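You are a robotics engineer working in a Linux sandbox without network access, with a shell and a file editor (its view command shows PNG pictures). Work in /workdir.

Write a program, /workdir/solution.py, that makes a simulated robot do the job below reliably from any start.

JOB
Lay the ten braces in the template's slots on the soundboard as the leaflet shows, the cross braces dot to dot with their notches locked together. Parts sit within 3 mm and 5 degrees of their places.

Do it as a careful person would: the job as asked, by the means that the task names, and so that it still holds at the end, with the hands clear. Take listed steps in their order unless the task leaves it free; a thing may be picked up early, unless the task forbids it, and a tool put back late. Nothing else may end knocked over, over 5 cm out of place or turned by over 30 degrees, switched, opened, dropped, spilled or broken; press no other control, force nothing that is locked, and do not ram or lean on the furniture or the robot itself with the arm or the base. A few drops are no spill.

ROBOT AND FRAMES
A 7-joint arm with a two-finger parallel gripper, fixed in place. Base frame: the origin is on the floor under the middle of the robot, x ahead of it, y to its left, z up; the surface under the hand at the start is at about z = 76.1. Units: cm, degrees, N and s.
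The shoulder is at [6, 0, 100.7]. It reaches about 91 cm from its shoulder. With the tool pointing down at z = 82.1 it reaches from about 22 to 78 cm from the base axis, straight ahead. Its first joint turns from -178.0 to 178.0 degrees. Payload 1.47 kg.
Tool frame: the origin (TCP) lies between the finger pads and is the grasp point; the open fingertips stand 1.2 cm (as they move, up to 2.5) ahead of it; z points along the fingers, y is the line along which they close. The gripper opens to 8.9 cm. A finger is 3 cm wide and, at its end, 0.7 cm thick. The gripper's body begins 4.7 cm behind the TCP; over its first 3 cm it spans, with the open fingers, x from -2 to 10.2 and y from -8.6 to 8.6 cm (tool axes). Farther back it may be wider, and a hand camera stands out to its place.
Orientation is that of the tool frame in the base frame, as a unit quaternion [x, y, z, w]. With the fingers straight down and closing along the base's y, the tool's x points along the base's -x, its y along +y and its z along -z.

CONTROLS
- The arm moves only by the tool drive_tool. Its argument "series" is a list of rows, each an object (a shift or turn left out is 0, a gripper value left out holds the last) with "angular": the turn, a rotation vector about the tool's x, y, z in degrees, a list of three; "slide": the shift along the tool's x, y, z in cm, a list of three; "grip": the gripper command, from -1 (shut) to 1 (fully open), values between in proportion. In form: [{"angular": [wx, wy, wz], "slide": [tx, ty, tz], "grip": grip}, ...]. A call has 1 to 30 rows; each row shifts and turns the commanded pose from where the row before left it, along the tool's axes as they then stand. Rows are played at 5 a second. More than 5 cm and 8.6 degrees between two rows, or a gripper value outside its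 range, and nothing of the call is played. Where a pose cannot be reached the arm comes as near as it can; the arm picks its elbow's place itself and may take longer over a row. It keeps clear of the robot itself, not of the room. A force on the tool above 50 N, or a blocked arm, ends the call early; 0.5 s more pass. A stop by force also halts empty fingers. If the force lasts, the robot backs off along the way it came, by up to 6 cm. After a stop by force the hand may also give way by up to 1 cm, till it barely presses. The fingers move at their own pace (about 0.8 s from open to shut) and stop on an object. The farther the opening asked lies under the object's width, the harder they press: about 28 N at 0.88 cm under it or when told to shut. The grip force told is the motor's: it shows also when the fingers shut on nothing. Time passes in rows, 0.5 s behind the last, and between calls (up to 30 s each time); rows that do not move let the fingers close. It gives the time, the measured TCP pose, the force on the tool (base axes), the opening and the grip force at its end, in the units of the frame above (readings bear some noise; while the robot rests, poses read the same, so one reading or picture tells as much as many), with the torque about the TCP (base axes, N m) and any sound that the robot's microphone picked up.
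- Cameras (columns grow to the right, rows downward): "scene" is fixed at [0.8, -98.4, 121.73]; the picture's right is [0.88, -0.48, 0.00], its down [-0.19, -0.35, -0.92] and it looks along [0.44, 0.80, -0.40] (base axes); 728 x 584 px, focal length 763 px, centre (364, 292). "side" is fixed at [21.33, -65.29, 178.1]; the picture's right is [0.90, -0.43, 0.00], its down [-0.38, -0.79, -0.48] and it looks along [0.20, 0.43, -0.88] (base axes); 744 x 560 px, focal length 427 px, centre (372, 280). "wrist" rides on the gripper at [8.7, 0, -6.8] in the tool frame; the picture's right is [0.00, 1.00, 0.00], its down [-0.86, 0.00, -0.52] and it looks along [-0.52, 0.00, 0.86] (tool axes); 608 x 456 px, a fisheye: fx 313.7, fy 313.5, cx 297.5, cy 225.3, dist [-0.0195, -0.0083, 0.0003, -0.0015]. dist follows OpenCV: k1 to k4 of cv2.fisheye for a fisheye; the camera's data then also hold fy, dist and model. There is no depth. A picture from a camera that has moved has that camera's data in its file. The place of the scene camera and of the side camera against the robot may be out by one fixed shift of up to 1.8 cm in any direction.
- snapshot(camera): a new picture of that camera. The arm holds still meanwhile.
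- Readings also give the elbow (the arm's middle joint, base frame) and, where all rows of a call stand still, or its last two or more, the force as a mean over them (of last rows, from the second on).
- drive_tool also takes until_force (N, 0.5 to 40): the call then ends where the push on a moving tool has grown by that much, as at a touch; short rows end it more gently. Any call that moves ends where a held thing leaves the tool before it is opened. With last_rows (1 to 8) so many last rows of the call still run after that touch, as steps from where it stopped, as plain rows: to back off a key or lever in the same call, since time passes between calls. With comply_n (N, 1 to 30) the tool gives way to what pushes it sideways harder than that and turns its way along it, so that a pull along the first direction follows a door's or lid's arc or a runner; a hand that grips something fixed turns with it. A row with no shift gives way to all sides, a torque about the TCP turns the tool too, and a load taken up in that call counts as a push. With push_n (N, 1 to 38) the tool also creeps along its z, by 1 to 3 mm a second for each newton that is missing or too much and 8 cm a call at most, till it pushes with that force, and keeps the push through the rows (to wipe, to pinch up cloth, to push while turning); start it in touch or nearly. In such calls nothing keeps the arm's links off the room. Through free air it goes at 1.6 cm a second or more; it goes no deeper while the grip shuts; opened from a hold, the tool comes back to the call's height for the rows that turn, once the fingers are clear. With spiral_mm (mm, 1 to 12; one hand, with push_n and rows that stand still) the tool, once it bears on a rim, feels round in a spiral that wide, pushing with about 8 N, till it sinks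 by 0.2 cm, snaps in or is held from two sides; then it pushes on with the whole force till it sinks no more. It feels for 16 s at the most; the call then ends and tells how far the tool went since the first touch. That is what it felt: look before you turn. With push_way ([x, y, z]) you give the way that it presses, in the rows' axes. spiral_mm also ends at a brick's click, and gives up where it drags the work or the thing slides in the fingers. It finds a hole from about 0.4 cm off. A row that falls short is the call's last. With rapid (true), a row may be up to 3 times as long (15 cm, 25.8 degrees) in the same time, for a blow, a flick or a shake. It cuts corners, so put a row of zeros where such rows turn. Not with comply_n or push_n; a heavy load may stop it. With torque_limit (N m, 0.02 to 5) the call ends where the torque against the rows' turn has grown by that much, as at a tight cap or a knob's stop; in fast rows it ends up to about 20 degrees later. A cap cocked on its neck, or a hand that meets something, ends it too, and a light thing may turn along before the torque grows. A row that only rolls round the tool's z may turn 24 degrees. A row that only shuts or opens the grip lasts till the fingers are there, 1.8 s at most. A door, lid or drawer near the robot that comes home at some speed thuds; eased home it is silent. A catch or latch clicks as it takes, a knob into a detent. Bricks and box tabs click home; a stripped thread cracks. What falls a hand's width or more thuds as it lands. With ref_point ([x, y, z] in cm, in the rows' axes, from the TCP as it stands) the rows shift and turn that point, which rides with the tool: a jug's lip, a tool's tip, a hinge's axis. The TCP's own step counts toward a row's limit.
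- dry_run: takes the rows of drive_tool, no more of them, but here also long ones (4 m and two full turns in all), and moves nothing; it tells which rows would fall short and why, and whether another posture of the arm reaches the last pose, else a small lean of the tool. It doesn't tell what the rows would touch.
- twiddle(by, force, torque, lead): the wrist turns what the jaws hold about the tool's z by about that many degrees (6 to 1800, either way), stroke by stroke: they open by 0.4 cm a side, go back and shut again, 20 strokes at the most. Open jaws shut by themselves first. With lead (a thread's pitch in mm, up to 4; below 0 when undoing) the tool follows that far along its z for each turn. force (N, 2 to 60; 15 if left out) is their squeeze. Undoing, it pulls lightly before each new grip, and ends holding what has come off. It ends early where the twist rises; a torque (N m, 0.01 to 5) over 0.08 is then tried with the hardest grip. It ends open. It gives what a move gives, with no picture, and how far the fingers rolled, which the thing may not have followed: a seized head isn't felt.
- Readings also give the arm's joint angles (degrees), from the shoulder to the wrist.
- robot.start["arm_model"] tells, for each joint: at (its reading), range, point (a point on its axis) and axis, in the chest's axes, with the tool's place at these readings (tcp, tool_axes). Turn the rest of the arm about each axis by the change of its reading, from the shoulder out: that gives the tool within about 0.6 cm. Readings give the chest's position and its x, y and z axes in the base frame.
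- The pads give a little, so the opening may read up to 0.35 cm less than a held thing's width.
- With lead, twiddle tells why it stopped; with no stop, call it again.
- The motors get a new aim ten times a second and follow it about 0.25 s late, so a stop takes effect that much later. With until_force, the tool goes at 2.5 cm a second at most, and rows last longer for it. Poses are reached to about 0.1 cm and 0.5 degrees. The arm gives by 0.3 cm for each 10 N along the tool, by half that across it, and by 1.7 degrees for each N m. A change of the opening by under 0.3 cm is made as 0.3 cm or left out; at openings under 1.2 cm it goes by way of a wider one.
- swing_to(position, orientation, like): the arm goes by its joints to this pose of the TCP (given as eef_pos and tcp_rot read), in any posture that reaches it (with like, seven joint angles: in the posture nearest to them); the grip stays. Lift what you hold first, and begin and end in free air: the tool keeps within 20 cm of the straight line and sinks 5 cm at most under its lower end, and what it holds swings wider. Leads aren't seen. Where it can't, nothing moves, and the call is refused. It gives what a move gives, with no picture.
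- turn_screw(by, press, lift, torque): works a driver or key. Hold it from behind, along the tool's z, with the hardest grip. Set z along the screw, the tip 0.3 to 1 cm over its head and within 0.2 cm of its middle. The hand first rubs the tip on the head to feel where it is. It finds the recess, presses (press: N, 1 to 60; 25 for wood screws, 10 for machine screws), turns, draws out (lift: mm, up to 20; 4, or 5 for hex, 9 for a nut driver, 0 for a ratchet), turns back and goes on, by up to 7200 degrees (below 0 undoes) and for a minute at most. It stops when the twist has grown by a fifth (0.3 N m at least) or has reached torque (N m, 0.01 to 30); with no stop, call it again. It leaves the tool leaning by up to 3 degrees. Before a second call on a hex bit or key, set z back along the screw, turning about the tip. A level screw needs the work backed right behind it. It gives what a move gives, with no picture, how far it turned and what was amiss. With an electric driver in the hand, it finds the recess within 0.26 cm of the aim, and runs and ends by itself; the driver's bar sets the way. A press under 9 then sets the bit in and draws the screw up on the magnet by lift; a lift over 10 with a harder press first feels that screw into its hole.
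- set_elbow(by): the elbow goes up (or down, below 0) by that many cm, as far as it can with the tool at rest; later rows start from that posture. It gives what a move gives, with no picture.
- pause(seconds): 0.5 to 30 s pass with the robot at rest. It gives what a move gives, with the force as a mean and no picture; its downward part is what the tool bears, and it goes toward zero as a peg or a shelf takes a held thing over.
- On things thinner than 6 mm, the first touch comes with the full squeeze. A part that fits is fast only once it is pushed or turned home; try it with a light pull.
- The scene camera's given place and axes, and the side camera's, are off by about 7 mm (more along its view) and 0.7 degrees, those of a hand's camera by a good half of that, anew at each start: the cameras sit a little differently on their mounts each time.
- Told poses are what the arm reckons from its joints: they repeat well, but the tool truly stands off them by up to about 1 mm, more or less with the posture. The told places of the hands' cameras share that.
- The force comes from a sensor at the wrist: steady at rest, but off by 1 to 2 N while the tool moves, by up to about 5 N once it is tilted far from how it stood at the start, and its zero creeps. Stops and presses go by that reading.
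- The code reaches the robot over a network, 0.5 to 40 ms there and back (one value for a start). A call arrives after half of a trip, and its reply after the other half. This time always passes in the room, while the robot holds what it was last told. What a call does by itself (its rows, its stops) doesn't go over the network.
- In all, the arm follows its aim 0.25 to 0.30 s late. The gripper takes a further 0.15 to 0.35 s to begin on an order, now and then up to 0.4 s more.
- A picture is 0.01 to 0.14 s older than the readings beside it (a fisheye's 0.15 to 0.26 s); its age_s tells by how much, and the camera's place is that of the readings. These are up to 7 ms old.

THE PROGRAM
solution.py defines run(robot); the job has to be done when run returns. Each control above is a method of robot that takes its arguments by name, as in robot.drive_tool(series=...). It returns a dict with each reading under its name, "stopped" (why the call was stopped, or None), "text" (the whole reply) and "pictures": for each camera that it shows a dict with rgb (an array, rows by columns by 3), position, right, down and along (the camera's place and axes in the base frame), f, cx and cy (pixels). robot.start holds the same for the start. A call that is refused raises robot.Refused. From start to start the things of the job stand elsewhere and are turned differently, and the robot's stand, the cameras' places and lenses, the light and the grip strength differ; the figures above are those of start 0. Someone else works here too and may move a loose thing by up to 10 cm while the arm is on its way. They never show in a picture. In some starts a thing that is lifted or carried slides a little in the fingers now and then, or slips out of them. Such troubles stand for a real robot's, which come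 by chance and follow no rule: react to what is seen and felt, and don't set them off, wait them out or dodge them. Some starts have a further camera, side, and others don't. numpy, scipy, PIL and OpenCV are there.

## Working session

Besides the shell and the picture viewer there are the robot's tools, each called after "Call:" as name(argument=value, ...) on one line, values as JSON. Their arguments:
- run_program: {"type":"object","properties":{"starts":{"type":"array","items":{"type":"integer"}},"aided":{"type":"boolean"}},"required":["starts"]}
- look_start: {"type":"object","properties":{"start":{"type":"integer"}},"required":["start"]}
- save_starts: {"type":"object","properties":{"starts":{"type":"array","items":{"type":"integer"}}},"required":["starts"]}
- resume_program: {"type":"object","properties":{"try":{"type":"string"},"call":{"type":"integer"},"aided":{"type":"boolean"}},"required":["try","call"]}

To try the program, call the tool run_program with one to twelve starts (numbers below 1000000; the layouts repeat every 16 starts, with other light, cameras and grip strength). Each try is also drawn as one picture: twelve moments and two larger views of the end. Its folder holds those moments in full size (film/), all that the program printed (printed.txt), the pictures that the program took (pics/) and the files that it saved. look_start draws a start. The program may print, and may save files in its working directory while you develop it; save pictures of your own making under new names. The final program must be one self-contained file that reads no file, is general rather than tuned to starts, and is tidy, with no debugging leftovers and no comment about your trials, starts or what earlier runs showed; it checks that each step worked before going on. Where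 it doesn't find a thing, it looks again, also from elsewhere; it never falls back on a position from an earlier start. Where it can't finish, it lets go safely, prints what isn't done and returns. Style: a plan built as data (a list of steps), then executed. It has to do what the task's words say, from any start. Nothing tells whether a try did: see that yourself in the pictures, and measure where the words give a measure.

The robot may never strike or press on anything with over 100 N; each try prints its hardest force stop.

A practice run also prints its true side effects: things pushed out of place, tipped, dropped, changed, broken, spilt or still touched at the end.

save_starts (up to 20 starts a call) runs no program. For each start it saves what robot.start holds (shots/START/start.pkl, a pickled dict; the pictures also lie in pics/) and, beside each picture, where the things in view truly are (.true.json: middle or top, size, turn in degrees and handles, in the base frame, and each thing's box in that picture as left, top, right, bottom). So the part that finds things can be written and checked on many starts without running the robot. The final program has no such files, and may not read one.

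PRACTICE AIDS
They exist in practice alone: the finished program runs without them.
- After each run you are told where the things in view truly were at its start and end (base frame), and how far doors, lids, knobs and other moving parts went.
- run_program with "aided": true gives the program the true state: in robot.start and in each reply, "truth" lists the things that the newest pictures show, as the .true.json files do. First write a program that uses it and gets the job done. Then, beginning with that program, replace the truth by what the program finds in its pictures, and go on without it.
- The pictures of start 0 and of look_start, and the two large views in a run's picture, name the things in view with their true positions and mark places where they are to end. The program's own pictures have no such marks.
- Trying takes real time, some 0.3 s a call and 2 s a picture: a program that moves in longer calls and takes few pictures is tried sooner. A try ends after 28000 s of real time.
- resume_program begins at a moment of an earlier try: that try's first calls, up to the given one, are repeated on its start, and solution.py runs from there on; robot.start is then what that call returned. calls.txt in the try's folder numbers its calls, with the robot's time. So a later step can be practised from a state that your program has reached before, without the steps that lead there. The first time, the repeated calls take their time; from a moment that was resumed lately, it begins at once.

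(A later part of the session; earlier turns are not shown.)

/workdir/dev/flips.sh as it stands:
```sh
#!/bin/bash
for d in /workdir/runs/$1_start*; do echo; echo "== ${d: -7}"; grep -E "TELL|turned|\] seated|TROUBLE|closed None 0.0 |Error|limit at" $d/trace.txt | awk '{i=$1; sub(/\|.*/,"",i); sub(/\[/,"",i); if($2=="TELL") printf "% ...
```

Call:
run_program(starts=[33,41,44], aided=true)

```text
start 33: the program ran to its end; ended at 254 s after 162 calls; force stops 1, the hardest at 50 N; side effects: none; picture: runs/034_start33/film.png
truly, at the start (base frame, cm): red-dotted cross brace middle [12.0, 51.3, 74.8], turned 40.0 degrees; blue-dotted cross brace middle [17.6, 64.5, 74.8], turned 48.0 degrees; long tone bar middle [6.1, 71.6, 74.7], turned -51.0 degrees; short tone bar middle [74.6, 0.1, 74.7], turned -159.0 degrees; wide transverse brace middle [67.6, 23.9, 74.8], turned 54.0 degrees; narrow transverse brace middle [53.2, 0.0, 74.7], turned -13.0 degrees; finger brace middle [78.7, 22.2, 74.7], turned 8.0 degrees; finger brace middle [28.8, 21.5, 74.7], turned 31.0 degrees; finger brace middle [50.8, 10.7, 74.7], turned -155.0 degrees; finger brace middle [34.0, 14.6, 74.7], turned -51.0 degrees
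truly, at the end (base frame, cm): red-dotted cross brace middle [12.0, 51.3, 74.8], turned 40.0 degrees; blue-dotted cross brace middle [17.6, 64.5, 74.8], turned 48.0 degrees; long tone bar middle [6.1, 71.6, 74.7], turned -51.0 degrees; short tone bar middle [74.6, 0.1, 74.7], turned -159.0 degrees; wide transverse brace middle [67.0, 28.1, 74.6], turned 49.0 degrees; narrow transverse brace middle [53.2, 0.0, 74.7], turned -13.0 degrees; finger brace middle [78.7, 22.2, 74.7], turned 8.0 degrees; finger brace middle [28.8, 21.5, 74.7], turned 31.0 degrees; finger brace middle [50.8, 10.7, 74.7], turned -155.0 degrees; finger brace middle [34.0, 14.6, 74.7], turned -51.0 degrees; leaflet middle [60.1, 61.1, 87.3], turned -30.0 degrees

start 41: the program ran to its end; ended at 1305 s after 827 calls; force stops 0; side effects: none; picture: runs/034_start41/film.png
truly, at the start (base frame, cm): red-dotted cross brace middle [14.8, 59.3, 74.8], turned -134.0 degrees; blue-dotted cross brace middle [15.8, 68.1, 74.8], turned 40.0 degrees; long tone bar middle [4.6, 71.4, 74.7], turned -127.0 degrees; short tone bar middle [62.7, 2.1, 74.7], turned 41.0 degrees; wide transverse brace middle [62.0, 8.2, 74.8], turned 46.0 degrees; narrow transverse brace middle [71.1, 38.2, 74.7], turned 53.0 degrees; finger brace middle [61.3, 18.3, 74.7], turned -23.0 degrees; finger brace middle [32.9, 15.2, 74.7], turned 139.0 degrees; finger brace middle [53.7, 13.5, 74.7], turned 41.0 degrees; finger brace middle [72.8, 3.9, 74.7], turned 35.0 degrees
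truly, at the end (base frame, cm): red-dotted cross brace middle [14.8, 59.3, 74.8], turned -134.0 degrees; blue-dotted cross brace middle [15.8, 68.1, 74.8], turned 40.0 degrees; long tone bar middle [4.6, 71.4, 74.7], turned -127.0 degrees; short tone bar middle [62.7, 2.1, 74.7], turned 41.0 degrees; wide transverse brace middle [59.0, 5.4, 74.6], turned 33.0 degrees; narrow transverse brace middle [71.1, 38.2, 74.7], turned 53.0 degrees; finger brace middle [61.3, 18.3, 74.7], turned -23.0 degrees; finger brace middle [32.9, 15.2, 74.7], turned 139.0 degrees; finger brace middle [51.9, 16.6, 74.7], turned 34.0 degrees; finger brace middle [72.8, 3.9, 74.7], turned 35.0 degrees

start 44: the program ran to its end; ended at 646 s after 414 calls; force stops 2, the hardest at 50 N; side effects: none; picture: runs/034_start44/film.png
truly, at the start (base frame, cm): red-dotted cross brace middle [45.6, 47.3, 74.8], turned -166.0 degrees; blue-dotted cross brace middle [48.2, 28.0, 74.8], turned 4.0 degrees; long tone bar middle [54.1, 23.3, 74.7], turned -2.0 degrees; short tone bar middle [63.7, -43.7, 74.7], turned 6.0 degrees; wide transverse brace middle [48.6, -33.6, 74.8], turned -7.0 degrees; narrow transverse brace middle [58.8, -56.1, 74.7], turned -90.0 degrees; finger brace middle [41.9, -43.6, 74.7], turned -164.0 degrees; finger brace middle [29.9, -13.2, 74.7], turned 115.0 degrees; finger brace middle [36.1, -51.7, 74.7], turned -178.0 degrees; finger brace middle [53.1, -43.0, 74.7], turned -77.0 degrees
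truly, at the end (base frame, cm): red-dotted cross brace middle [45.6, 47.3, 74.8], turned -166.0 degrees; blue-dotted cross brace middle [48.2, 28.0, 74.8], turned 4.0 degrees; long tone bar middle [54.1, 23.3, 74.7], turned -2.0 degrees; short tone bar middle [63.7, -43.7, 74.7], turned 6.0 degrees; wide transverse brace middle [47.4, -37.2, 74.8], turned 1.0 degrees; narrow transverse brace middle [58.8, -56.1, 74.7], turned -90.0 degrees; finger brace middle [41.9, -43.6, 74.7], turned -164.0 degrees; finger brace middle [29.9, -13.2, 74.7], turned 115.0 degrees; finger brace middle [36.1, -51.7, 74.7], turned -178.0 degrees; finger brace middle [53.1, -43.0, 74.7], turned -77.0 degrees
```

```bash
cd /workdir; dev/flips.sh 034; grep -h "\] set \[" runs/034_start33/trace.txt | cut -c1-45
```

```text
== start33
35:T 64:T 90:held-wide-30 108:FORCE 108:0 131:T 154:held-wide-44 158:topp-wide-90 

== start41
39:held-wide-44 43:topp-wide-90 66:held-wide-30 92:held-wide-30 118:held-wide-30 144:held-wide-30 170:held-wide-30 196:held-wide-30 222:held-wide-30 248:held-wide-30 274:held-wide-30 300:held-wide-30 307:T 326:held-wide-30 352:held-wide-30 378:held-wide-30 404:held-wide-30 430:held-wide-30 456:held-wide-30 482:held-wide-30 508:held-wide-30 534:held-wide-30 560:held-wide-30 567:T 586:held-wide-30 612:held-wide-30 638:held-wide-30 664:held-wide-29 690:held-wide-30 716:held-wide-30 742:held-wide-30 768:held-wide-30 794:held-wide-30 820:held-wide-30 827:T 

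== start44
39:held-wide-44 43:topp-wide-90 66:held-wide-30 92:held-wide-30 118:held-wide-30 144:held-wide-30 170:held-wide-30 195:FORCE 196:held-wide-30 222:held-wide-30 248:held-wide-30 276:held-wide-30 302:held-wide-30 309:T 327:held-wide-44 331:topp-wide-90 355:held-wide-30 380:FORCE 381:held-wide-30 406:held-wide-44 410:topp-wide-0 
[89|19] set [ 0.001  0.443 -0.478  0.068  0.1
[153|30] set [ 0.071  0.171 -0.136 -0.179 -0.
```

```bash
cd /workdir; ls; ls dev dev/parts; wc -l dev/parts/*; cat dev/build.sh
```

```text
__pycache__
dev
pics
runs
shots
solution.py
start0
dev:
aslant.py
ba.pkl
ba.py
ba2.py
ba3.pkl
ba3.py
bias.py
bias2.py
boards.pkl
build.sh
downs.py
drops.py
dump_seated.py
ed.py
final_state.py
flips.sh
g.py
harness.py
ident.py
lib.py
parts
parts_027
rep.sh
replay.py
tr.sh
ups.py
x_common.py
x_drop.py
x_flip.py
x_push.py
x_stand.py
x_tip.py
x_wide.py
zcheck.py

dev/parts:
a_base.py
b_view.py
c_room.py
d_arm.py
e_job.py
  173 dev/parts/a_base.py
  272 dev/parts/b_view.py
  364 dev/parts/c_room.py
  160 dev/parts/d_arm.py
  776 dev/parts/e_job.py
 1745 total
#!/bin/bash
cd /workdir
if [ "$1" = final ]; then cat dev/parts/*.py | grep -v '# DEV$' > solution.py; else cat dev/parts/*.py $1 dev/harness.py > solution.py; fi
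python3 -m py_compile solution.py && wc -l solution.py
```

```bash
cd /workdir; cat dev/parts/a_base.py dev/parts/d_arm.py
```

```text
"""Lays the ten braces into the slots of the soundboard's template.

Lengths are in cm, angles in degrees, poses are 4 x 4 matrices. A brace's frame has its origin
in the middle of its foot, x along it (toward the dot, if it has one) and z up. The board's frame
lies in the template's top, with x toward the tail and y toward the blue dot.
"""
from collections import Counter
from dataclasses import dataclass, replace
from itertools import product

import cv2
import numpy as np
from scipy.interpolate import CubicSpline
from scipy.ndimage import gaussian_filter1d
from scipy.spatial.transform import Rotation

# ---------------------------------------------------------------- the parts


@dataclass(frozen=True)
class Kind:
    """A brace's shape: a flat top between two tapers."""
    name: str
    length: float
    width: float
    height: float
    taper: float
    end_height: float
    dot: str = ""

    def profile(self):
        """The corners (x, z) of the top, from one end to the other."""
        share, rise = np.array([0, 0.435, 1]), np.array([0, 0.585, 1])
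        x = self.length / 2 - self.taper * share
        z = self.end_height + (self.height - self.end_height) * rise
        return np.r_[-x, x[::-1]], np.r_[z, z[::-1]]

    @property
    def upright(self):
        return self.height > self.width

    def upside_down(self):
        """The shape that a camera sees from above when the brace stands on its top."""
        return replace(self, end_height=self.height, dot="")

    def on_its_side(self):
        """The shape that the fingers meet when the brace lies on its side."""
        return replace(self, width=self.height, height=self.width, dot="")


RED = Kind("red-dotted cross brace", 29.5, 0.8, 1.6, 6.0, 0.48, "red")
BLUE = Kind("blue-dotted cross brace", 29.5, 0.8, 1.6, 6.0, 0.48, "blue")
LONG_TONE = Kind("long tone bar", 19.05, 0.65, 1.44, 4.5, 0.45)
SHORT_TONE = Kind("short tone bar", 14.4, 0.65, 1.44, 3.45, 0.45)
FINGER = Kind("finger brace", 4.8, 0.65, 1.35, 1.2, 0.48)
WIDE = Kind("wide transverse brace", 20.4, 1.2, 1.7, 3.45, 0.51)
NARROW = Kind("narrow transverse brace", 14.4, 0.9, 1.5, 2.8, 0.5)
KINDS = (RED, BLUE, LONG_TONE, SHORT_TONE, FINGER, WIDE, NARROW)
NOTCH_AT, DOT_AT, DOT_RADIUS, DOT_RISE = 3.25, 7.43, 0.315, 0.05


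@dataclass(frozen=True)
class Step:
    """One brace and its slot, given by its middle and direction in the board's frame."""
    kind: Kind
    x: float
    y: float
    turn: float


PLAN = [
    Step(RED, 1.942, 2.299, -135.0),
    Step(BLUE, 1.942, -2.299, 135.0),
    Step(LONG_TONE, 14.263, -0.600, -69.10),
    Step(SHORT_TONE, 18.016, 3.603, -66.68),
    Step(FINGER, 3.147, 8.034, -75.0),
    Step(FINGER, 6.194, 11.072, -75.0),
    Step(FINGER, 3.147, -8.034, 75.0),
    Step(FINGER, 6.194, -11.072, 75.0),
    Step(WIDE, -14.074, 0.0, 90.0),
    Step(NARROW, -18.274, 0.0, 90.0),
]

SLOT_DEPTH, SLOT_PLAY_ALONG, SLOT_PLAY_ACROSS = 0.5, 0.21, 0.11
BOARD_HEIGHT, USUAL_TOP = 2.6, 76.6
SOUNDBOARD_RIM, BASE_RIM = 1.0, 1.8
HOLE = (-7.828, 0.0, 4.484)
BOARD_DOTS = {"red": (-6.468, -8.029, 0.615), "blue": (-6.468, 8.029, 0.615)}
BRIDGE_PLATE = np.array([[5.444, 2.961], [8.292, 5.619], [8.292, -5.619], [5.444, -2.961]])
OUTLINE = CubicSpline(np.linspace(0, np.pi, 37), [
    23.43, 23.46, 23.52, 23.54, 23.50, 23.35, 23.08, 22.70, 22.13, 21.35, 20.39, 19.23, 17.89,
    16.44, 14.97, 13.56, 12.40, 11.51, 10.82, 10.35, 10.06, 9.92, 9.96, 10.21, 10.75, 11.74,
    13.43, 15.74, 17.94, 19.57, 20.70, 21.27, 21.37, 21.26, 21.14, 21.06, 21.05], bc_type="clamped")
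LEAFLET_WIDTH, LEAFLET_DEPTH, LEAFLET_HEIGHT, LEAFLET_LEAN = 42.0, 19.3, 26.5, 30.0

# ---------------------------------------------------------------- poses


def rigid(shift=(0, 0, 0), turn=(0, 0, 0)):
    pose = np.eye(4)
    pose[:3, :3] = cv2.Rodrigues(np.radians(np.array(turn, float)))[0]
    pose[:3, 3] = shift
    return pose


def level(x, y, z, turn):
    return rigid((x, y, z), (0, 0, turn))


def nudged(pose, change):
    """The pose shifted and turned along its own axes."""
    return pose @ rigid(change[:3], change[3:6])


def raised(pose, by):
    return rigid((0, 0, by)) @ pose


def inverse(pose):
    return np.linalg.inv(pose)


def offset(start, end):
    """The shift and turn, along the axes of start, that lead to end."""
    step = inverse(start) @ end
    return np.r_[step[:3, 3], Rotation.from_matrix(step[:3, :3]).as_rotvec(degrees=True)]


def apply(pose, points):
    return np.asarray(points) @ pose[:3, :3].T + pose[:3, 3]


def heading(pose):
    return np.degrees(np.arctan2(pose[1, 0], pose[0, 0]))


def wrapped(angle):
    return (angle + 180) % 360 - 180


def direction(angle):
    return np.array([np.cos(np.radians(angle)), np.sin(np.radians(angle))])


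def unit(vectors):
    return vectors / (np.linalg.norm(vectors, axis=-1, keepdims=True) + 1e-12)


def outline(grow=0.0, count=240):
    """Points round the template and their outward normals."""
    angle = np.linspace(-np.pi, np.pi, count, endpoint=False)
    radius, slope = OUTLINE(np.abs(angle))[:, None], (OUTLINE(np.abs(angle), 1) * np.sign(angle))[:, None]
    radial = np.c_[np.cos(angle), np.sin(angle)]
    normal = unit(radial * radius - radial[:, ::-1] * [-1, 1] * slope)
    return radial * radius + grow * normal, normal


def beyond_outline(points):
    """About how far points, given in the board's frame, lie outside the template's outline."""
    angle = np.abs(np.arctan2(points[..., 1], points[..., 0]))
    radius = OUTLINE(angle)
    return (np.hypot(points[..., 0], points[..., 1]) - radius) * radius / np.hypot(radius, OUTLINE(angle, 1))


def toppling(kind, way):
    """The frame of a brace that lies on its side, in the frame of the shape that it then has."""
    return rigid((0, way * kind.height / 2, kind.width / 2), (90 * way, 0, 0))


def slot_pose(step):
    """The frame of the seated brace in the board's frame."""
    return level(step.x, step.y, -SLOT_DEPTH, step.turn)

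# ---------------------------------------------------------------- the arm

STILL = [{}, {}]
FELL_SHORT = "it fell short"
DOWN = np.diag([1.0, -1, -1, 1])


class Trouble(Exception):
    """A step did not work out."""


def tool_down(turn=0.0, pitch=0.0, roll=0.0):
    """Fingers down, the camera's side toward turn; a pitch above 0 makes the camera look more steeply down."""
    return level(0, 0, 0, turn) @ DOWN @ rigid(turn=(0, pitch, 0)) @ rigid(turn=(roll, 0, 0))


def grip_for(gap):
    return float(np.clip(2 * gap / FULL_GAP - 1, -1, 1))


def hand_spheres(gap):
    """Spheres (x, y, z, radius) in the tool's frame that cover the hand."""
    knuckle = np.interp(gap, [0, FULL_GAP], [4.6, 7.0])
    pairs = [(0, gap / 2 + 0.2, 1.0, 1.7), (0, knuckle, -4.6, 2.0), (0, 3.0, -7.5, 3.4), (0, 2.6, -12, 3.9)]
    singles = [(9.4, 0, -8.0, 2.3), (6, 0, -10.5, 1.5), (-3.5, 0, -9.5, 3.0),
               (0, 0, -16, 4.8), (0, 0, -21, 4.9), (0, 0, -25, 5.0)]
    return np.array(pairs + [(x, -y, z, radius) for x, y, z, radius in pairs] + singles)


class Arm:
    """Moves the arm and keeps its last readings and the pose it was last told to take."""

    def __init__(self, robot):
        self.robot, self.reading = robot, robot.start
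        model, chest = robot.start["arm_model"], robot.start["chest position"]
        self.rest = np.array(model["at"])
        self.limits = np.array(model["range"])
        self.points = np.array(model["point"]) + chest
        self.axes = unit(np.array(model["axis"]))
        self.rest_tool = rigid(np.add(model["tcp"], chest),
                               Rotation.from_matrix(np.array(model["tool_axes"]).T).as_rotvec(degrees=True))
        self.base = self.points[0, :2]
        self.aim = self.pose

    @property
    def pose(self):
        return rigid(self.reading["eef_pos"], Rotation.from_quat(self.reading["tcp_rot"]).as_rotvec(degrees=True))

    @property
    def gap(self):
        return self.reading["finger_gap"]

    @property
    def joints(self):
        return np.array(self.reading["joint angles"])

    def bearing(self, point):
        return np.degrees(np.arctan2(point[1] - self.base[1], point[0] - self.base[0]))

    def forward(self, joints):
        """The tool's pose, and a point on and the direction of each joint's axis."""
        link, points, axes = np.eye(4), [], []
        for point, axis, angle in zip(self.points, self.axes, joints - self.rest):
            points.append(apply(link, point))
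            axes.append(link[:3, :3] @ axis)
            turn = rigid(turn=axis * angle)
            turn[:3, 3] = point - apply(turn, point)
            link = link @ turn
        return link @ self.rest_tool, np.array(points), np.array(axes)

    def posture(self, pose):
        """The joint angles, elbow up, that reach the pose with some room to spare, or None."""
        bearing = self.bearing(pose[:3, 3])
        joints = np.array([bearing, 15, 0, 110, 0, 55, wrapped(bearing - heading(pose))])
        free = [0, 1, 3, 4, 5, 6]
        for _ in range(25):
            tool, points, axes = self.forward(joints)
            miss = np.r_[pose[:3, 3] - tool[:3, 3], 30 * cv2.Rodrigues(pose[:3, :3] @ tool[:3, :3].T)[0].ravel()]
            if np.abs(miss).max() < 1e-3:
                joints[6] = wrapped(joints[6])
                inside = np.all((joints > self.limits[:, 0] + 3) & (joints < self.limits[:, 1] - 3))
                easy = joints[3] > 32 and abs(joints[4]) < 100 and joints[5] > 12 and abs(joints[6]) < 169
                return joints if inside and easy else None
            jacobian = np.c_[np.cross(axes, tool[:3, 3] - points), 30 * axes][free].T
            step = np.degrees(np.linalg.solve(jacobian.T @ jacobian + 0.01 * np.eye(6), jacobian.T @ miss))
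            joints[free] += step / max(1, np.abs(step).max() / 25)
        return None

    def spheres(self, joints, gap):
        """Spheres in the base frame that cover the hand and the forearm."""
        tool, points, _ = self.forward(joints)
        hand = hand_spheres(gap)
        forearm = np.linspace(points[3], points[5], 6) - (0, 0, 2)
        return np.r_[apply(tool, hand[:, :3]), forearm], np.r_[hand[:, 3], np.full(6, 7.0)]

    def note(self, reading):
        self.reading = reading
        return reading["stopped"]

    def swing(self, joints, pose=None):
        """Goes by the joints to their pose, or to one near it; gives why the move was stopped, if it was."""
        pose = self.forward(joints)[0] if pose is None else pose
        target = {"position": pose[:3, 3].tolist(),
                  "orientation": Rotation.from_matrix(pose[:3, :3]).as_quat().tolist()}
        for posture in ({"like": joints.tolist()}, {}):
            try:
                stopped = self.note(self.robot.swing_to(**target, **posture))
            except self.robot.Refused:
                continue
            self.aim = self.pose if stopped else pose
            return stopped
        return self.move(pose)

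    def move(self, *poses, step=2.0, force=None):
        """Goes along straight lines through the poses; gives why the move was stopped, if it was."""
        path = [self.aim]
        for pose in poses:
            start, change = path[-1], offset(path[-1], pose)
            count = int(max(np.linalg.norm(change[:3]) / step, np.linalg.norm(change[3:]) / 7)) + 1
            path += [nudged(start, change * (k + 1) / count) for k in range(count)]
        limit = {"until_force": force} if force else {}
        for first in range(0, len(path) - 1, 28):
            part = path[first:first + 29]
            changes = [offset(start, end) for start, end in zip(part, part[1:])]
            rows = [{"slide": change[:3].tolist(), "angular": change[3:].tolist()} for change in changes]
            stopped = self.note(self.robot.drive_tool(series=rows + STILL, **limit))
            self.aim = part[-1]
            if stopped:
                way = unit(part[-1][:3, 3] - part[0][:3, 3])
                self.aim = rigid(way * (way @ (self.pose[:3, 3] - part[-1][:3, 3]))) @ part[-1]
            if np.any(np.abs(offset(self.aim, self.pose)) > (0.3, 0.3, 0.3, 1.2, 1.2, 1.2)):
                self.aim = self.pose
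                return stopped or FELL_SHORT
            if stopped:
                return stopped
        return None

    def feel_for_opening(self, size):
        """Presses down lightly and feels round in a spiral of so many mm till the tool sinks.

        Then the place it got to becomes the aim, so that the arm is left without strain.
        """
        down = -self.aim[2, :3]
        self.note(self.robot.drive_tool(series=STILL, push_n=5, spiral_mm=size, push_way=down.tolist()))
        self.aim = rigid(self.pose[:3, 3] - self.aim[:3, 3]) @ self.aim
        return self.swing(self.joints, self.aim)

    def set_gap(self, gap):
        self.note(self.robot.drive_tool(series=[{"grip": grip_for(gap)}]))

    def loosen(self, gap, rows):
        """Opens the fingers for just so many rows; these move a hair, so that they don't wait for the fingers."""
        opening = [{"slide": [0.02, 0, 0], "grip": grip_for(gap)}] * rows
        self.note(self.robot.drive_tool(series=opening + [{"slide": [-0.02 * rows, 0, 0], "grip": -1}] + 2 * STILL))

    def open_wide(self):
        if self.gap < FULL_GAP - 0.5:
            self.set_gap(FULL_GAP)
```

```bash
cd /workdir; sed -n 1,420p dev/parts/e_job.py
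```

```text
# ---------------------------------------------------------------- the job

CARRY_HEIGHT = 2.4
TOUCH = 3.0
SLOPE, TOPPLING_ROLL, RAISING_ROLL = 21.5, 38, 46
END_ALLOWANCE, OVERLAP = 0.06, 0.3
ON_FLOOR, IN_SLOT, IN_NOTCH = 0.12, 0.36, 0.9
TILTS = (0, 6, -6, 12, -12, 18, -18, 23, -23)


@dataclass
class Grasp:
    """A way to take a brace: the tool's pose, the fingers' opening and how the brace then sits in the hand.

    good tells that it can then be laid or, if it lies on its side, be stood up. For a lying one the
    fingers go down till they touch, and back by rebound.
    """
    tool: np.ndarray
    gap: float
    in_hand: np.ndarray
    good: bool
    cost: float
    rebound: float = 0.0


def lean_for(kind):
    """How far the hand is rolled to take a lying brace aslant: the higher finger must still overlap it."""
    return min(np.degrees(np.arcsin((kind.width - OVERLAP) / (kind.height + 1.04))), 14)


def grasp_at(shape, brace, along, turn, pitch, roll, lean=None):
    """The grasp at that place along the brace; lean is the roll that it takes to stand up a lying one."""
    pitching, rolling = np.abs(np.sin(np.radians([pitch, roll])))
    high = shape.upright and abs(pitch) < 7
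    tip = (0.75 if high else 0.3 if shape.upright else 0.12) + FINGER_HALF_WIDTH * pitching
    hand = tool_down(turn, pitch) @ rigid((0, 0, -FINGER_TIP))
    tool = brace @ rigid((along, 0, tip + (shape.width / 2 + (not high)) * rolling), (roll, 0, 0)) @ hand
    in_hand = inverse(rigid((along, 0, tip + (not high) * rolling)) @ hand)
    if not shape.upright:
        good = roll == lean and abs(along) < 0.8 and abs(pitch) < 7
        cost = 0.5 * abs(along) + 0.2 * abs(pitch) + (0 if good else 3 + 0.5 * abs(roll))
        if good:
            return Grasp(tool, shape.width + 0.5, in_hand, True, cost, shape.height - OVERLAP - (shape.width + 1.04) * rolling)
        return Grasp(tool, shape.width + 1.1, in_hand, False, cost, 0.12)
    mark = apply(inverse(CAMERA_IN_TOOL) @ in_hand, (DOT_AT if shape.dot else shape.length / 2, 0, 0.5))
    good = high and turn == 0 and -mark[1] / mark[2] < 0.76 and abs(along) < 3.1
    if shape is BLUE:
        good &= along < NOTCH_AT - 2.6
    best_along = 1.2 if shape in (WIDE, LONG_TONE) else 0
    cost = 4 * (not good) + 0.3 * abs(along - best_along) + 0.1 * abs(pitch) + 0.08 * abs(roll)
    return Grasp(tool, shape.width + 1.1, in_hand, good, cost)


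def sits_well(kind, error):
    """Whether a brace that was sighted this far from its seat stands upright and level in it."""
    one_end_up = abs(np.radians(error[4])) * kind.length
    return np.all(np.abs(error[:4]) < (0.35, 0.3, 0.55, 5)) and one_end_up < 0.3


def backed_off(tool, by):
    return nudged(tool, (0, 0, -by, 0, 0, 0))


class Job:
    def __init__(self, robot):
        self.robot, self.arm = robot, Arm(robot)
        self.mount_error = np.zeros(6)
        self.board = self.room = None
        self.sightings = []
        self.seated = {}
        self.held = self.in_hand = self.marks = None
        self.lost_at, self.missed_at, self.tolerance = None, [], 1

    # ------------------------------------------------------------ moving

    def clearance(self, joints, gap):
        """The least room between the arm, with what it holds, and the walls or the leaflet."""
        if self.room is None:
            return np.inf
        centres, radii = self.arm.spheres(joints, gap)
        room = np.min(self.room.room_around(centres) - radii)
        if self.held:
            room = min(room, self.room.room_around(self.held_points(self.arm.forward(joints)[0])).min())
        return room

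    def held_points(self, tool):
        return apply(tool @ self.in_hand, np.outer(np.linspace(-0.5, 0.5, 9), (self.held.length, 0, 0)))

    def headroom(self, joints):
        """How high the fingers, and what they hold, are over the tallest brace on the board."""
        tool = self.arm.forward(joints)[0]
        lowest = apply(tool, [(0, 0, FINGER_TIP)])
        if self.held:
            lowest = np.r_[lowest, self.held_points(tool)]
        return lowest[:, 2].min() - (USUAL_TOP if self.board is None else self.board[2, 3]) - 1.2

    def least_margin(self, stops):
        """How near the arm comes to anything on its way through these postures, if that is under 2 cm."""
        return min(min(self.clearance(joints, self.arm.gap), 2.5 * self.headroom(joints), 2.0)
                   for first, second in zip(stops, stops[1:])
                   for joints in np.linspace(first, second, 3 + int(np.abs(second - first).max() / 5)))

    def route(self, goal):
        """Postures that lead to the goal clear of the room."""
        start = self.arm.joints

        def routes():
            yield [goal]
            middle = self.arm.forward((start + goal) / 2)[0]
            for by in (2, 5):
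                yield [self.arm.posture(raised(middle, by)), goal]
            height = max(self.arm.forward(joints)[0][2, 3] for joints in (start, goal))
            free = self.arm.bearing(self.board[:, 3]) if self.board is not None else start[0]
            for radius, by in product((44, 34), (2, 10)):
                folded = self.arm.posture(level(*(self.arm.base + (radius, 0)), height + by, 0) @ DOWN)
                if folded is None:
                    continue
                first, last, *turning = (np.r_[bearing, folded[1:6], roll] for bearing, roll in (
                    (start[0], start[6]), (goal[0], goal[6]), (free, start[6]), (free, goal[6])))
                yield from ([(first + last) / 2, goal], [first, goal], [last, goal], [first, last, goal],
                            [turning[0], turning[1], goal], [first, *turning, last, goal])

        wanted = min(self.least_margin([joints, joints]) for joints in (start, goal)) - 0.3
        best = (-np.inf, None)
        for route in routes():
            if all(joints is not None for joints in route):
                best = max(best, (self.least_margin([start, *route]), route), key=lambda pair: pair[0])
                if best[0] >= wanted:
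                    break
        if best[0] < min(wanted, 0):
            raise Trouble("there is no free way for the arm")
        return best[1]

    def check(self, stopped, since):
        """Passes on why a move was stopped, unless the brace has slipped out since the tool was at that pose."""
        if self.held and self.arm.gap < 0.35:
            back = since[:3, 3] - self.arm.pose[:3, 3]
            self.held, self.lost_at = None, self.arm.pose[:3, 3] + unit(back) * min(8, np.linalg.norm(back))
            raise Trouble("it slipped out of the fingers")
        return stopped

    def move(self, *poses, **how):
        since = self.arm.pose
        return self.check(self.arm.move(*poses, **how), since)

    def swing(self, joints):
        since = self.arm.pose
        stopped = self.check(self.arm.swing(joints), since)
        if stopped:
            raise Trouble(f"the arm was stopped on its way: {stopped}")

    def carry(self, joints):
        """Goes the way of a swing, but gently."""
        count = 2 + int(np.abs(joints - self.arm.joints).max() / 6)
        stopped = self.move(*(self.arm.forward(stop)[0] for stop in np.linspace(self.arm.joints, joints, count)[1:]), step=2.4)
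        if stopped == FELL_SHORT:
            trace("fell short", self.arm.joints, joints)  # DEV
            self.swing(joints)
        elif stopped:
            raise Trouble(f"the arm was stopped on its way: {stopped}")

    def settle(self):
        self.check(self.arm.note(self.robot.pause(seconds=0.5)), self.arm.pose)

    def rise(self, height=CARRY_HEIGHT):
        """Lifts the hand, and what it holds, to at least this height over the template."""
        missing = height - 1.2 - self.headroom(self.arm.joints)
        if missing > 0.3:
            up = raised(self.arm.aim, missing)
            self.move(up if self.arm.posture(up) is not None else backed_off(self.arm.aim, missing))

    def travel(self, pose):
        goal = self.arm.posture(pose)
        if goal is None:
            raise Trouble("it is out of reach")
        self.rise()
        for joints in self.route(goal):
            (self.carry if self.held else self.swing)(joints)
        self.settle()

    # ------------------------------------------------------------ looking

    def look(self):
        return View(self.robot.snapshot(camera="wrist")["pictures"]["wrist"], self.arm.gap, self.mount_error)

    def look_at(self, point, distance):
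        """A view of the point from a pose that is reachable and clear of the room, or None."""
        bearing, options = self.arm.bearing(point), []
        for turn, pitch, roll in product((0, 45, -45, 90, -90), (30, 15, 45, 60, 0), (0, 20, -20)):
            tool = tool_down(bearing + turn, pitch, roll)
            tool[:3, 3] = point - apply(tool @ CAMERA_IN_TOOL, (0, 0, distance))
            options.append((abs(turn) / 6 + abs(pitch - 30) + abs(roll), len(options), tool))
        for _, _, tool in sorted(options):
            joints = self.arm.posture(tool)
            if joints is not None and self.clearance(joints, FULL_GAP) > 3 and self.headroom(joints) > 3:
                self.travel(tool)
                self.arm.open_wide()
                return self.look()
        return None

    def views_over(self, board):
        """Views of the whole board from several sides, one after another."""
        bearing = self.arm.bearing(board[:, 3])
        for turn, pitch, height, inward in ((0, 28, 24, -1), (0, 0, 20, -4), (100, 12, 21, 2), (-100, 12, 21, 2)):
            self.travel(rigid((*(board[:2, 3] - inward * direction(bearing)), USUAL_TOP + height))
                        @ tool_down(bearing + turn, pitch))
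            yield self.look()

    def find_board(self):
        """Finds the board, and from several sides of it how the wrist camera sits on the hand."""
        pictures = self.robot.start["pictures"]
        views = [View(pictures["wrist"], self.arm.gap)]
        fixed = [View(picture) for name, picture in pictures.items() if name != "wrist"]
        self.arm.open_wide()

        def guesses():
            yield rough_board(views[:1])
            yield rough_board(views[:1] + fixed)
            for turn in (0, -40, 40, -80, 80):
                bearing = wrapped(self.arm.bearing(views[0].tool[:, 3]) + turn)
                self.travel(rigid((*(self.arm.base + 32 * direction(bearing)), USUAL_TOP + 32)) @ tool_down(bearing, 30))
                yield rough_board([self.look()])

        for guess in guesses():
            over, share = [], 0
            for view in [] if guess is None else self.views_over(guess):
                guess = guess if over else rough_board([view])
                if guess is None:
                    break
                over.append(view)
                guess, self.mount_error, share = fit_board(over, guess, self.mount_error)
                trace("board", guess[:3, 3], heading(guess), self.mount_error, share)  # DEV
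            if share > 0.55:
                self.board = guess
                for view in views + over:
                    view.pose = nudged(view.told, self.mount_error)
                return views + over
            self.mount_error = np.zeros(6)
        raise Trouble("the template was not found")

    def survey(self, views):
        """Maps the table round the board and notes the braces on it."""
        for x, y in ((0, -16), (36, -6), (-36, -6)):
            self.room = map_room(views, self.board)
            for share in (1, 0.8, 0.6, 0.4):
                view = self.look_at(apply(self.board, (share * x, share * y, -BOARD_HEIGHT)), 42)
                if view:
                    views.append(view)
                    break
        self.room = map_room(views, self.board)
        trace("room", self.room.table[:3, 3], heading(self.room.table), self.room.half_size, self.room.open_side, self.room.leaflet is not None and (self.room.leaflet[:3, 3], heading(self.room.leaflet)))  # DEV
        for view in views:
            self.note_braces(view)

    def note_braces(self, view):
        """Brings the list of loose braces up to date with what the view shows."""
        seated = self.braces_on_board(self.board)
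        fresh, kept = sight_braces(view, self.board, self.room, seated), []
        for old in self.sightings:
            same = [new for new in fresh if new.overlaps(old, 2.5 if new.on_board or old.on_board else 1.3)]
            if not same:
                over_table, over_board, _ = backdrops(view, old.line(9, 0.8), self.board, self.room, seated)
                if np.mean(over_table | over_board) < 0.8:
                    kept.append(old)
            elif all(new.quality < old.quality and (new.cut or np.abs(offset(old.pose, new.pose)[:2]).max() < 1)
                     for new in same):
                fresh = [new for new in fresh if new not in same]
                kept.append(old)
            else:
                for new in same:
                    new.tries, new.looked_at = max(new.tries, old.tries), new.looked_at or old.looked_at
                    if abs(new.length - old.length) < 1.5:
                        new.kind, new.placed = old.kind, old.placed
        self.sightings = kept + fresh
        trace("sightings", len(kept), " ".join(f"({s.pose[0, 3]:.1f},{s.pose[1, 3]:.1f},{heading(s.pose):.0f} L{s.length:.1f}{s.dot[:1]}{'c' * s.cut}{'B' * s.on_board})" for s in fresh))  # DEV

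    def scan(self, point, distance):
        view = self.look_at(np.r_[point[:2], self.room.table[2, 3]], distance)
        if view:
            self.note_braces(view)

    def inspect(self, sighting):
        sighting.looked_at, sighting.quality = True, 0
        self.scan(sighting.pose[:, 3], 32)

    def candidates(self, kind):
        """The sightings that may be a brace of this kind, the first choice first."""
        here = self.arm.pose[:3, 3]
        return sorted((seen for seen in self.sightings if seen.misfit(kind) < self.tolerance and seen.tries < 4),
                      key=lambda seen: (seen.tries // 2, not seen.on_board,
                                        max(seen.misfit(kind), 0.5) + 0.002 * seen.distance(here)))

    def search(self, kind):
        """Looks over the table and the board till a promising brace of this kind is known."""
        near = self.arm.pose[:3, 3] if self.lost_at is None else self.lost_at
        if self.lost_at is not None:
            self.scan(self.lost_at, 36)
            self.lost_at = None
        x, y = (np.linspace(12 - half, half - 12, 1 + int(half / 13)) for half in self.room.half_size)
        places = sorted((apply(self.room.table, (*place, 0)) for place in product(x, y)),
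                        key=lambda place: np.linalg.norm(place - near))
        places = [place for place in places if np.linalg.norm(place[:2] - self.arm.base) < 88]
        for _ in range(2 * len(places)):
            partial = [seen for seen in self.sightings if seen.cut and not seen.looked_at
                       and seen.length < kind.length + 1 and seen.dot in ("", kind.dot)]
            if any(seen.tries < 2 for seen in self.candidates(kind)) or not places:
                partial = [seen for seen in partial if seen.on_board]
                if not partial:
                    break
            if partial:
                self.inspect(min(partial, key=lambda seen: seen.distance(near)))
            else:
                self.scan(places.pop(0), 36)

    # ------------------------------------------------------------ taking a brace

    def finger_room(self, grasp, own):
        """How much room the opened fingers have from the board and the other braces."""
        points = apply(grasp.tool, [(x, side * (grasp.gap / 2 + y), FINGER_TIP)
                                    for x, y, side in product((-1.5, -0.5, 0.5, 1.5), (0.2, 0.8), (1, -1))])
        others = [other for other in self.sightings if other is not own]
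        lowest = points[:, 2].min() - self.board[2, 3]
        rooms = [np.inf]
        if lowest < -1.0:
            rooms.append(beyond_outline(apply(inverse(self.board), points)).min() - BASE_RIM)
        elif lowest < 1.2:
            others += [Sighting(pose, seated.length) for seated, pose in self.braces_on_board(self.board)]
        return min(rooms + [other.distance(points).min() - 0.5 for other in others])

    def plan_grasp(self, shape, brace, own=None, lean=None, tilts=TILTS):
        """The best grasp that the arm reaches clear of the room, or None."""
        farthest = shape.length / 2 - (shape.taper + 0.6 if shape.upright else 0.1)
        alongs = [along for along in (0, 0.6, 1.2, 2.2, 3, 4.5, 6, 7, 9, 12) if along <= farthest]
        alongs += [-along for along in alongs if along]
        if shape is RED:
            alongs = [along for along in alongs if abs(along - NOTCH_AT) > 1.5]
        sides = [(brace, 0), (brace, 180) if shape.dot or lean else (brace @ level(0, 0, 0, 180), 0)]
        rolls = [roll for roll in tilts if abs(roll) <= 18] + ([lean] if lean else [])
        grasps = [grasp_at(shape, pose, along, turn, pitch, roll, lean)
                  for (pose, turn), along, pitch, roll in product(sides, alongs, tilts, rolls)
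                  if np.hypot(pitch, roll) < 26]
        best = None
        for grasp in sorted(grasps, key=lambda grasp: grasp.cost):
            if best and grasp.cost >= best.cost:
                break
            postures = [self.arm.posture(grasp.tool)]
            if postures[0] is None:
                continue
            postures.append(self.arm.posture(backed_off(grasp.tool, 10)))
            if postures[1] is None:
                continue
            room = min(self.clearance(joints, grasp.gap) for joints in postures)
            fingers, twist = self.finger_room(grasp, own), abs(postures[0][6])
            missed = sum(np.linalg.norm(place - grasp.tool[:2, 3]) < 1 for place in self.missed_at)
            grasp.cost += (2 * max(0, 2 - room) + 100 * (room < 0.3) + 6 * max(0, 0.6 - fingers) + 20 * (fingers < 0)
                           + 0.05 * max(0, twist - 135) + 0.002 * twist + 3 * missed)
            if best is None or grasp.cost < best.cost:
                best = grasp
        return best if best and best.cost < 100 else None

    def approach(self, shape, pose, sighting, lean=None):
        """Brings the hand to 10 cm over the best grasp of the shape, which it gives."""
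        grasp = self.plan_grasp(shape, pose, sighting, lean)
        if grasp is None:
            raise Trouble("the hand cannot get at it")
        trace("grasp", round(grasp.cost, 2), grasp.good, offset(DOWN, grasp.in_hand), offset(grasp.tool @ grasp.in_hand, pose)[3:], self.arm.posture(grasp.tool))  # DEV
        change = np.abs(offset(self.arm.aim, backed_off(grasp.tool, 10)))
        if change[:3].max() > 3.5 or change[3:].max() > 15:
            self.travel(backed_off(grasp.tool, 10))
        return grasp

    def grip(self, shape, grasp):
        """Goes down to the grasp and shuts the fingers; tells whether they hold something."""
        if shape.upright:
            blocked = self.move(backed_off(grasp.tool, 2), grasp.tool, step=0.4, force=5)
        else:
            blocked = self.move(backed_off(grasp.tool, 2.2), step=0.5, force=5)
            if not blocked and self.move(backed_off(grasp.tool, -0.5), step=0.1, force=TOUCH) and grasp.rebound > 0.1:
                self.move(backed_off(self.arm.aim, grasp.rebound))
        if not blocked:
            self.arm.set_gap(0)
        trace("closed", blocked, self.arm.gap, offset(grasp.tool, self.arm.pose), self.arm.reading["ft_force"])  # DEV
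        if blocked or self.arm.gap < 0.45:
            self.missed_at.append(grasp.tool[:2, 3])
            self.move(backed_off(grasp.tool, 10))
            return False
        x, _, z = offset(grasp.tool, self.arm.pose)[:3]
        self.held, self.in_hand, self.marks = shape, inverse(rigid((x, 0, z))) @ grasp.in_hand, None
        return True

    def lift(self, sighting):
        self.sightings.remove(sighting)
        self.move(backed_off(self.arm.aim, 1), step=0.5)
        self.rise()

    def let_go(self):
        """Opens the fingers and draws them off; a hand that is rolled far goes sideways, from under the brace."""
        self.held = None
        self.arm.set_gap(max(1.35, self.arm.gap + 0.6))
        back = -self.arm.aim[:3, 2]
        self.move(rigid(1.8 * (back if back[2] > 0.85 else unit(back * (1, 1, 0)))) @ self.arm.aim, step=0.5)

    def note_marks(self, view):
        """Notes just how the part of the brace that sticks out of the fingers looks, while it is still on the table."""
        pose = view.tool @ self.in_hand
        edges = brace_edges(view, self.held, pose)
        edges = edges.only(apply(self.in_hand, edges.points)[:, 0] > FINGER_HALF_WIDTH)
        change, miss = fit_edges([(view, edges, lambda values: nudged(pose, values))],
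                                 (0.2, 0.1, FIXED, FIXED, FIXED, 0.2), (5, 3, 2, 2))
        trace("held", change, shares_of(edges, miss))  # DEV
        self.in_hand = nudged(self.in_hand, change) @ rigid((0 if self.held.dot else END_ALLOWANCE, 0, 0))
        self.marks = traced_edges(view, edges, view.tool @ self.in_hand)

    def still_in_place(self, view):
        """Whether the brace sits in the fingers as it was taken, or has at most sunk a little."""
        pose = view.tool @ self.in_hand
        for spread, reaches in (([FIXED] * 6, (2,)), ((0.04, 0.02, 0.3, FIXED, 1, 0.1), (6, 3, 2))):
            change, miss = fit_edges([(view, self.marks, lambda values: nudged(pose, values))], spread, reaches)
            trace("  same" if len(reaches) == 1 else "  slid", change, shares_of(self.marks, miss))  # DEV
            if min(shares_of(self.marks, miss).values(), default=0) > 0.5:
```

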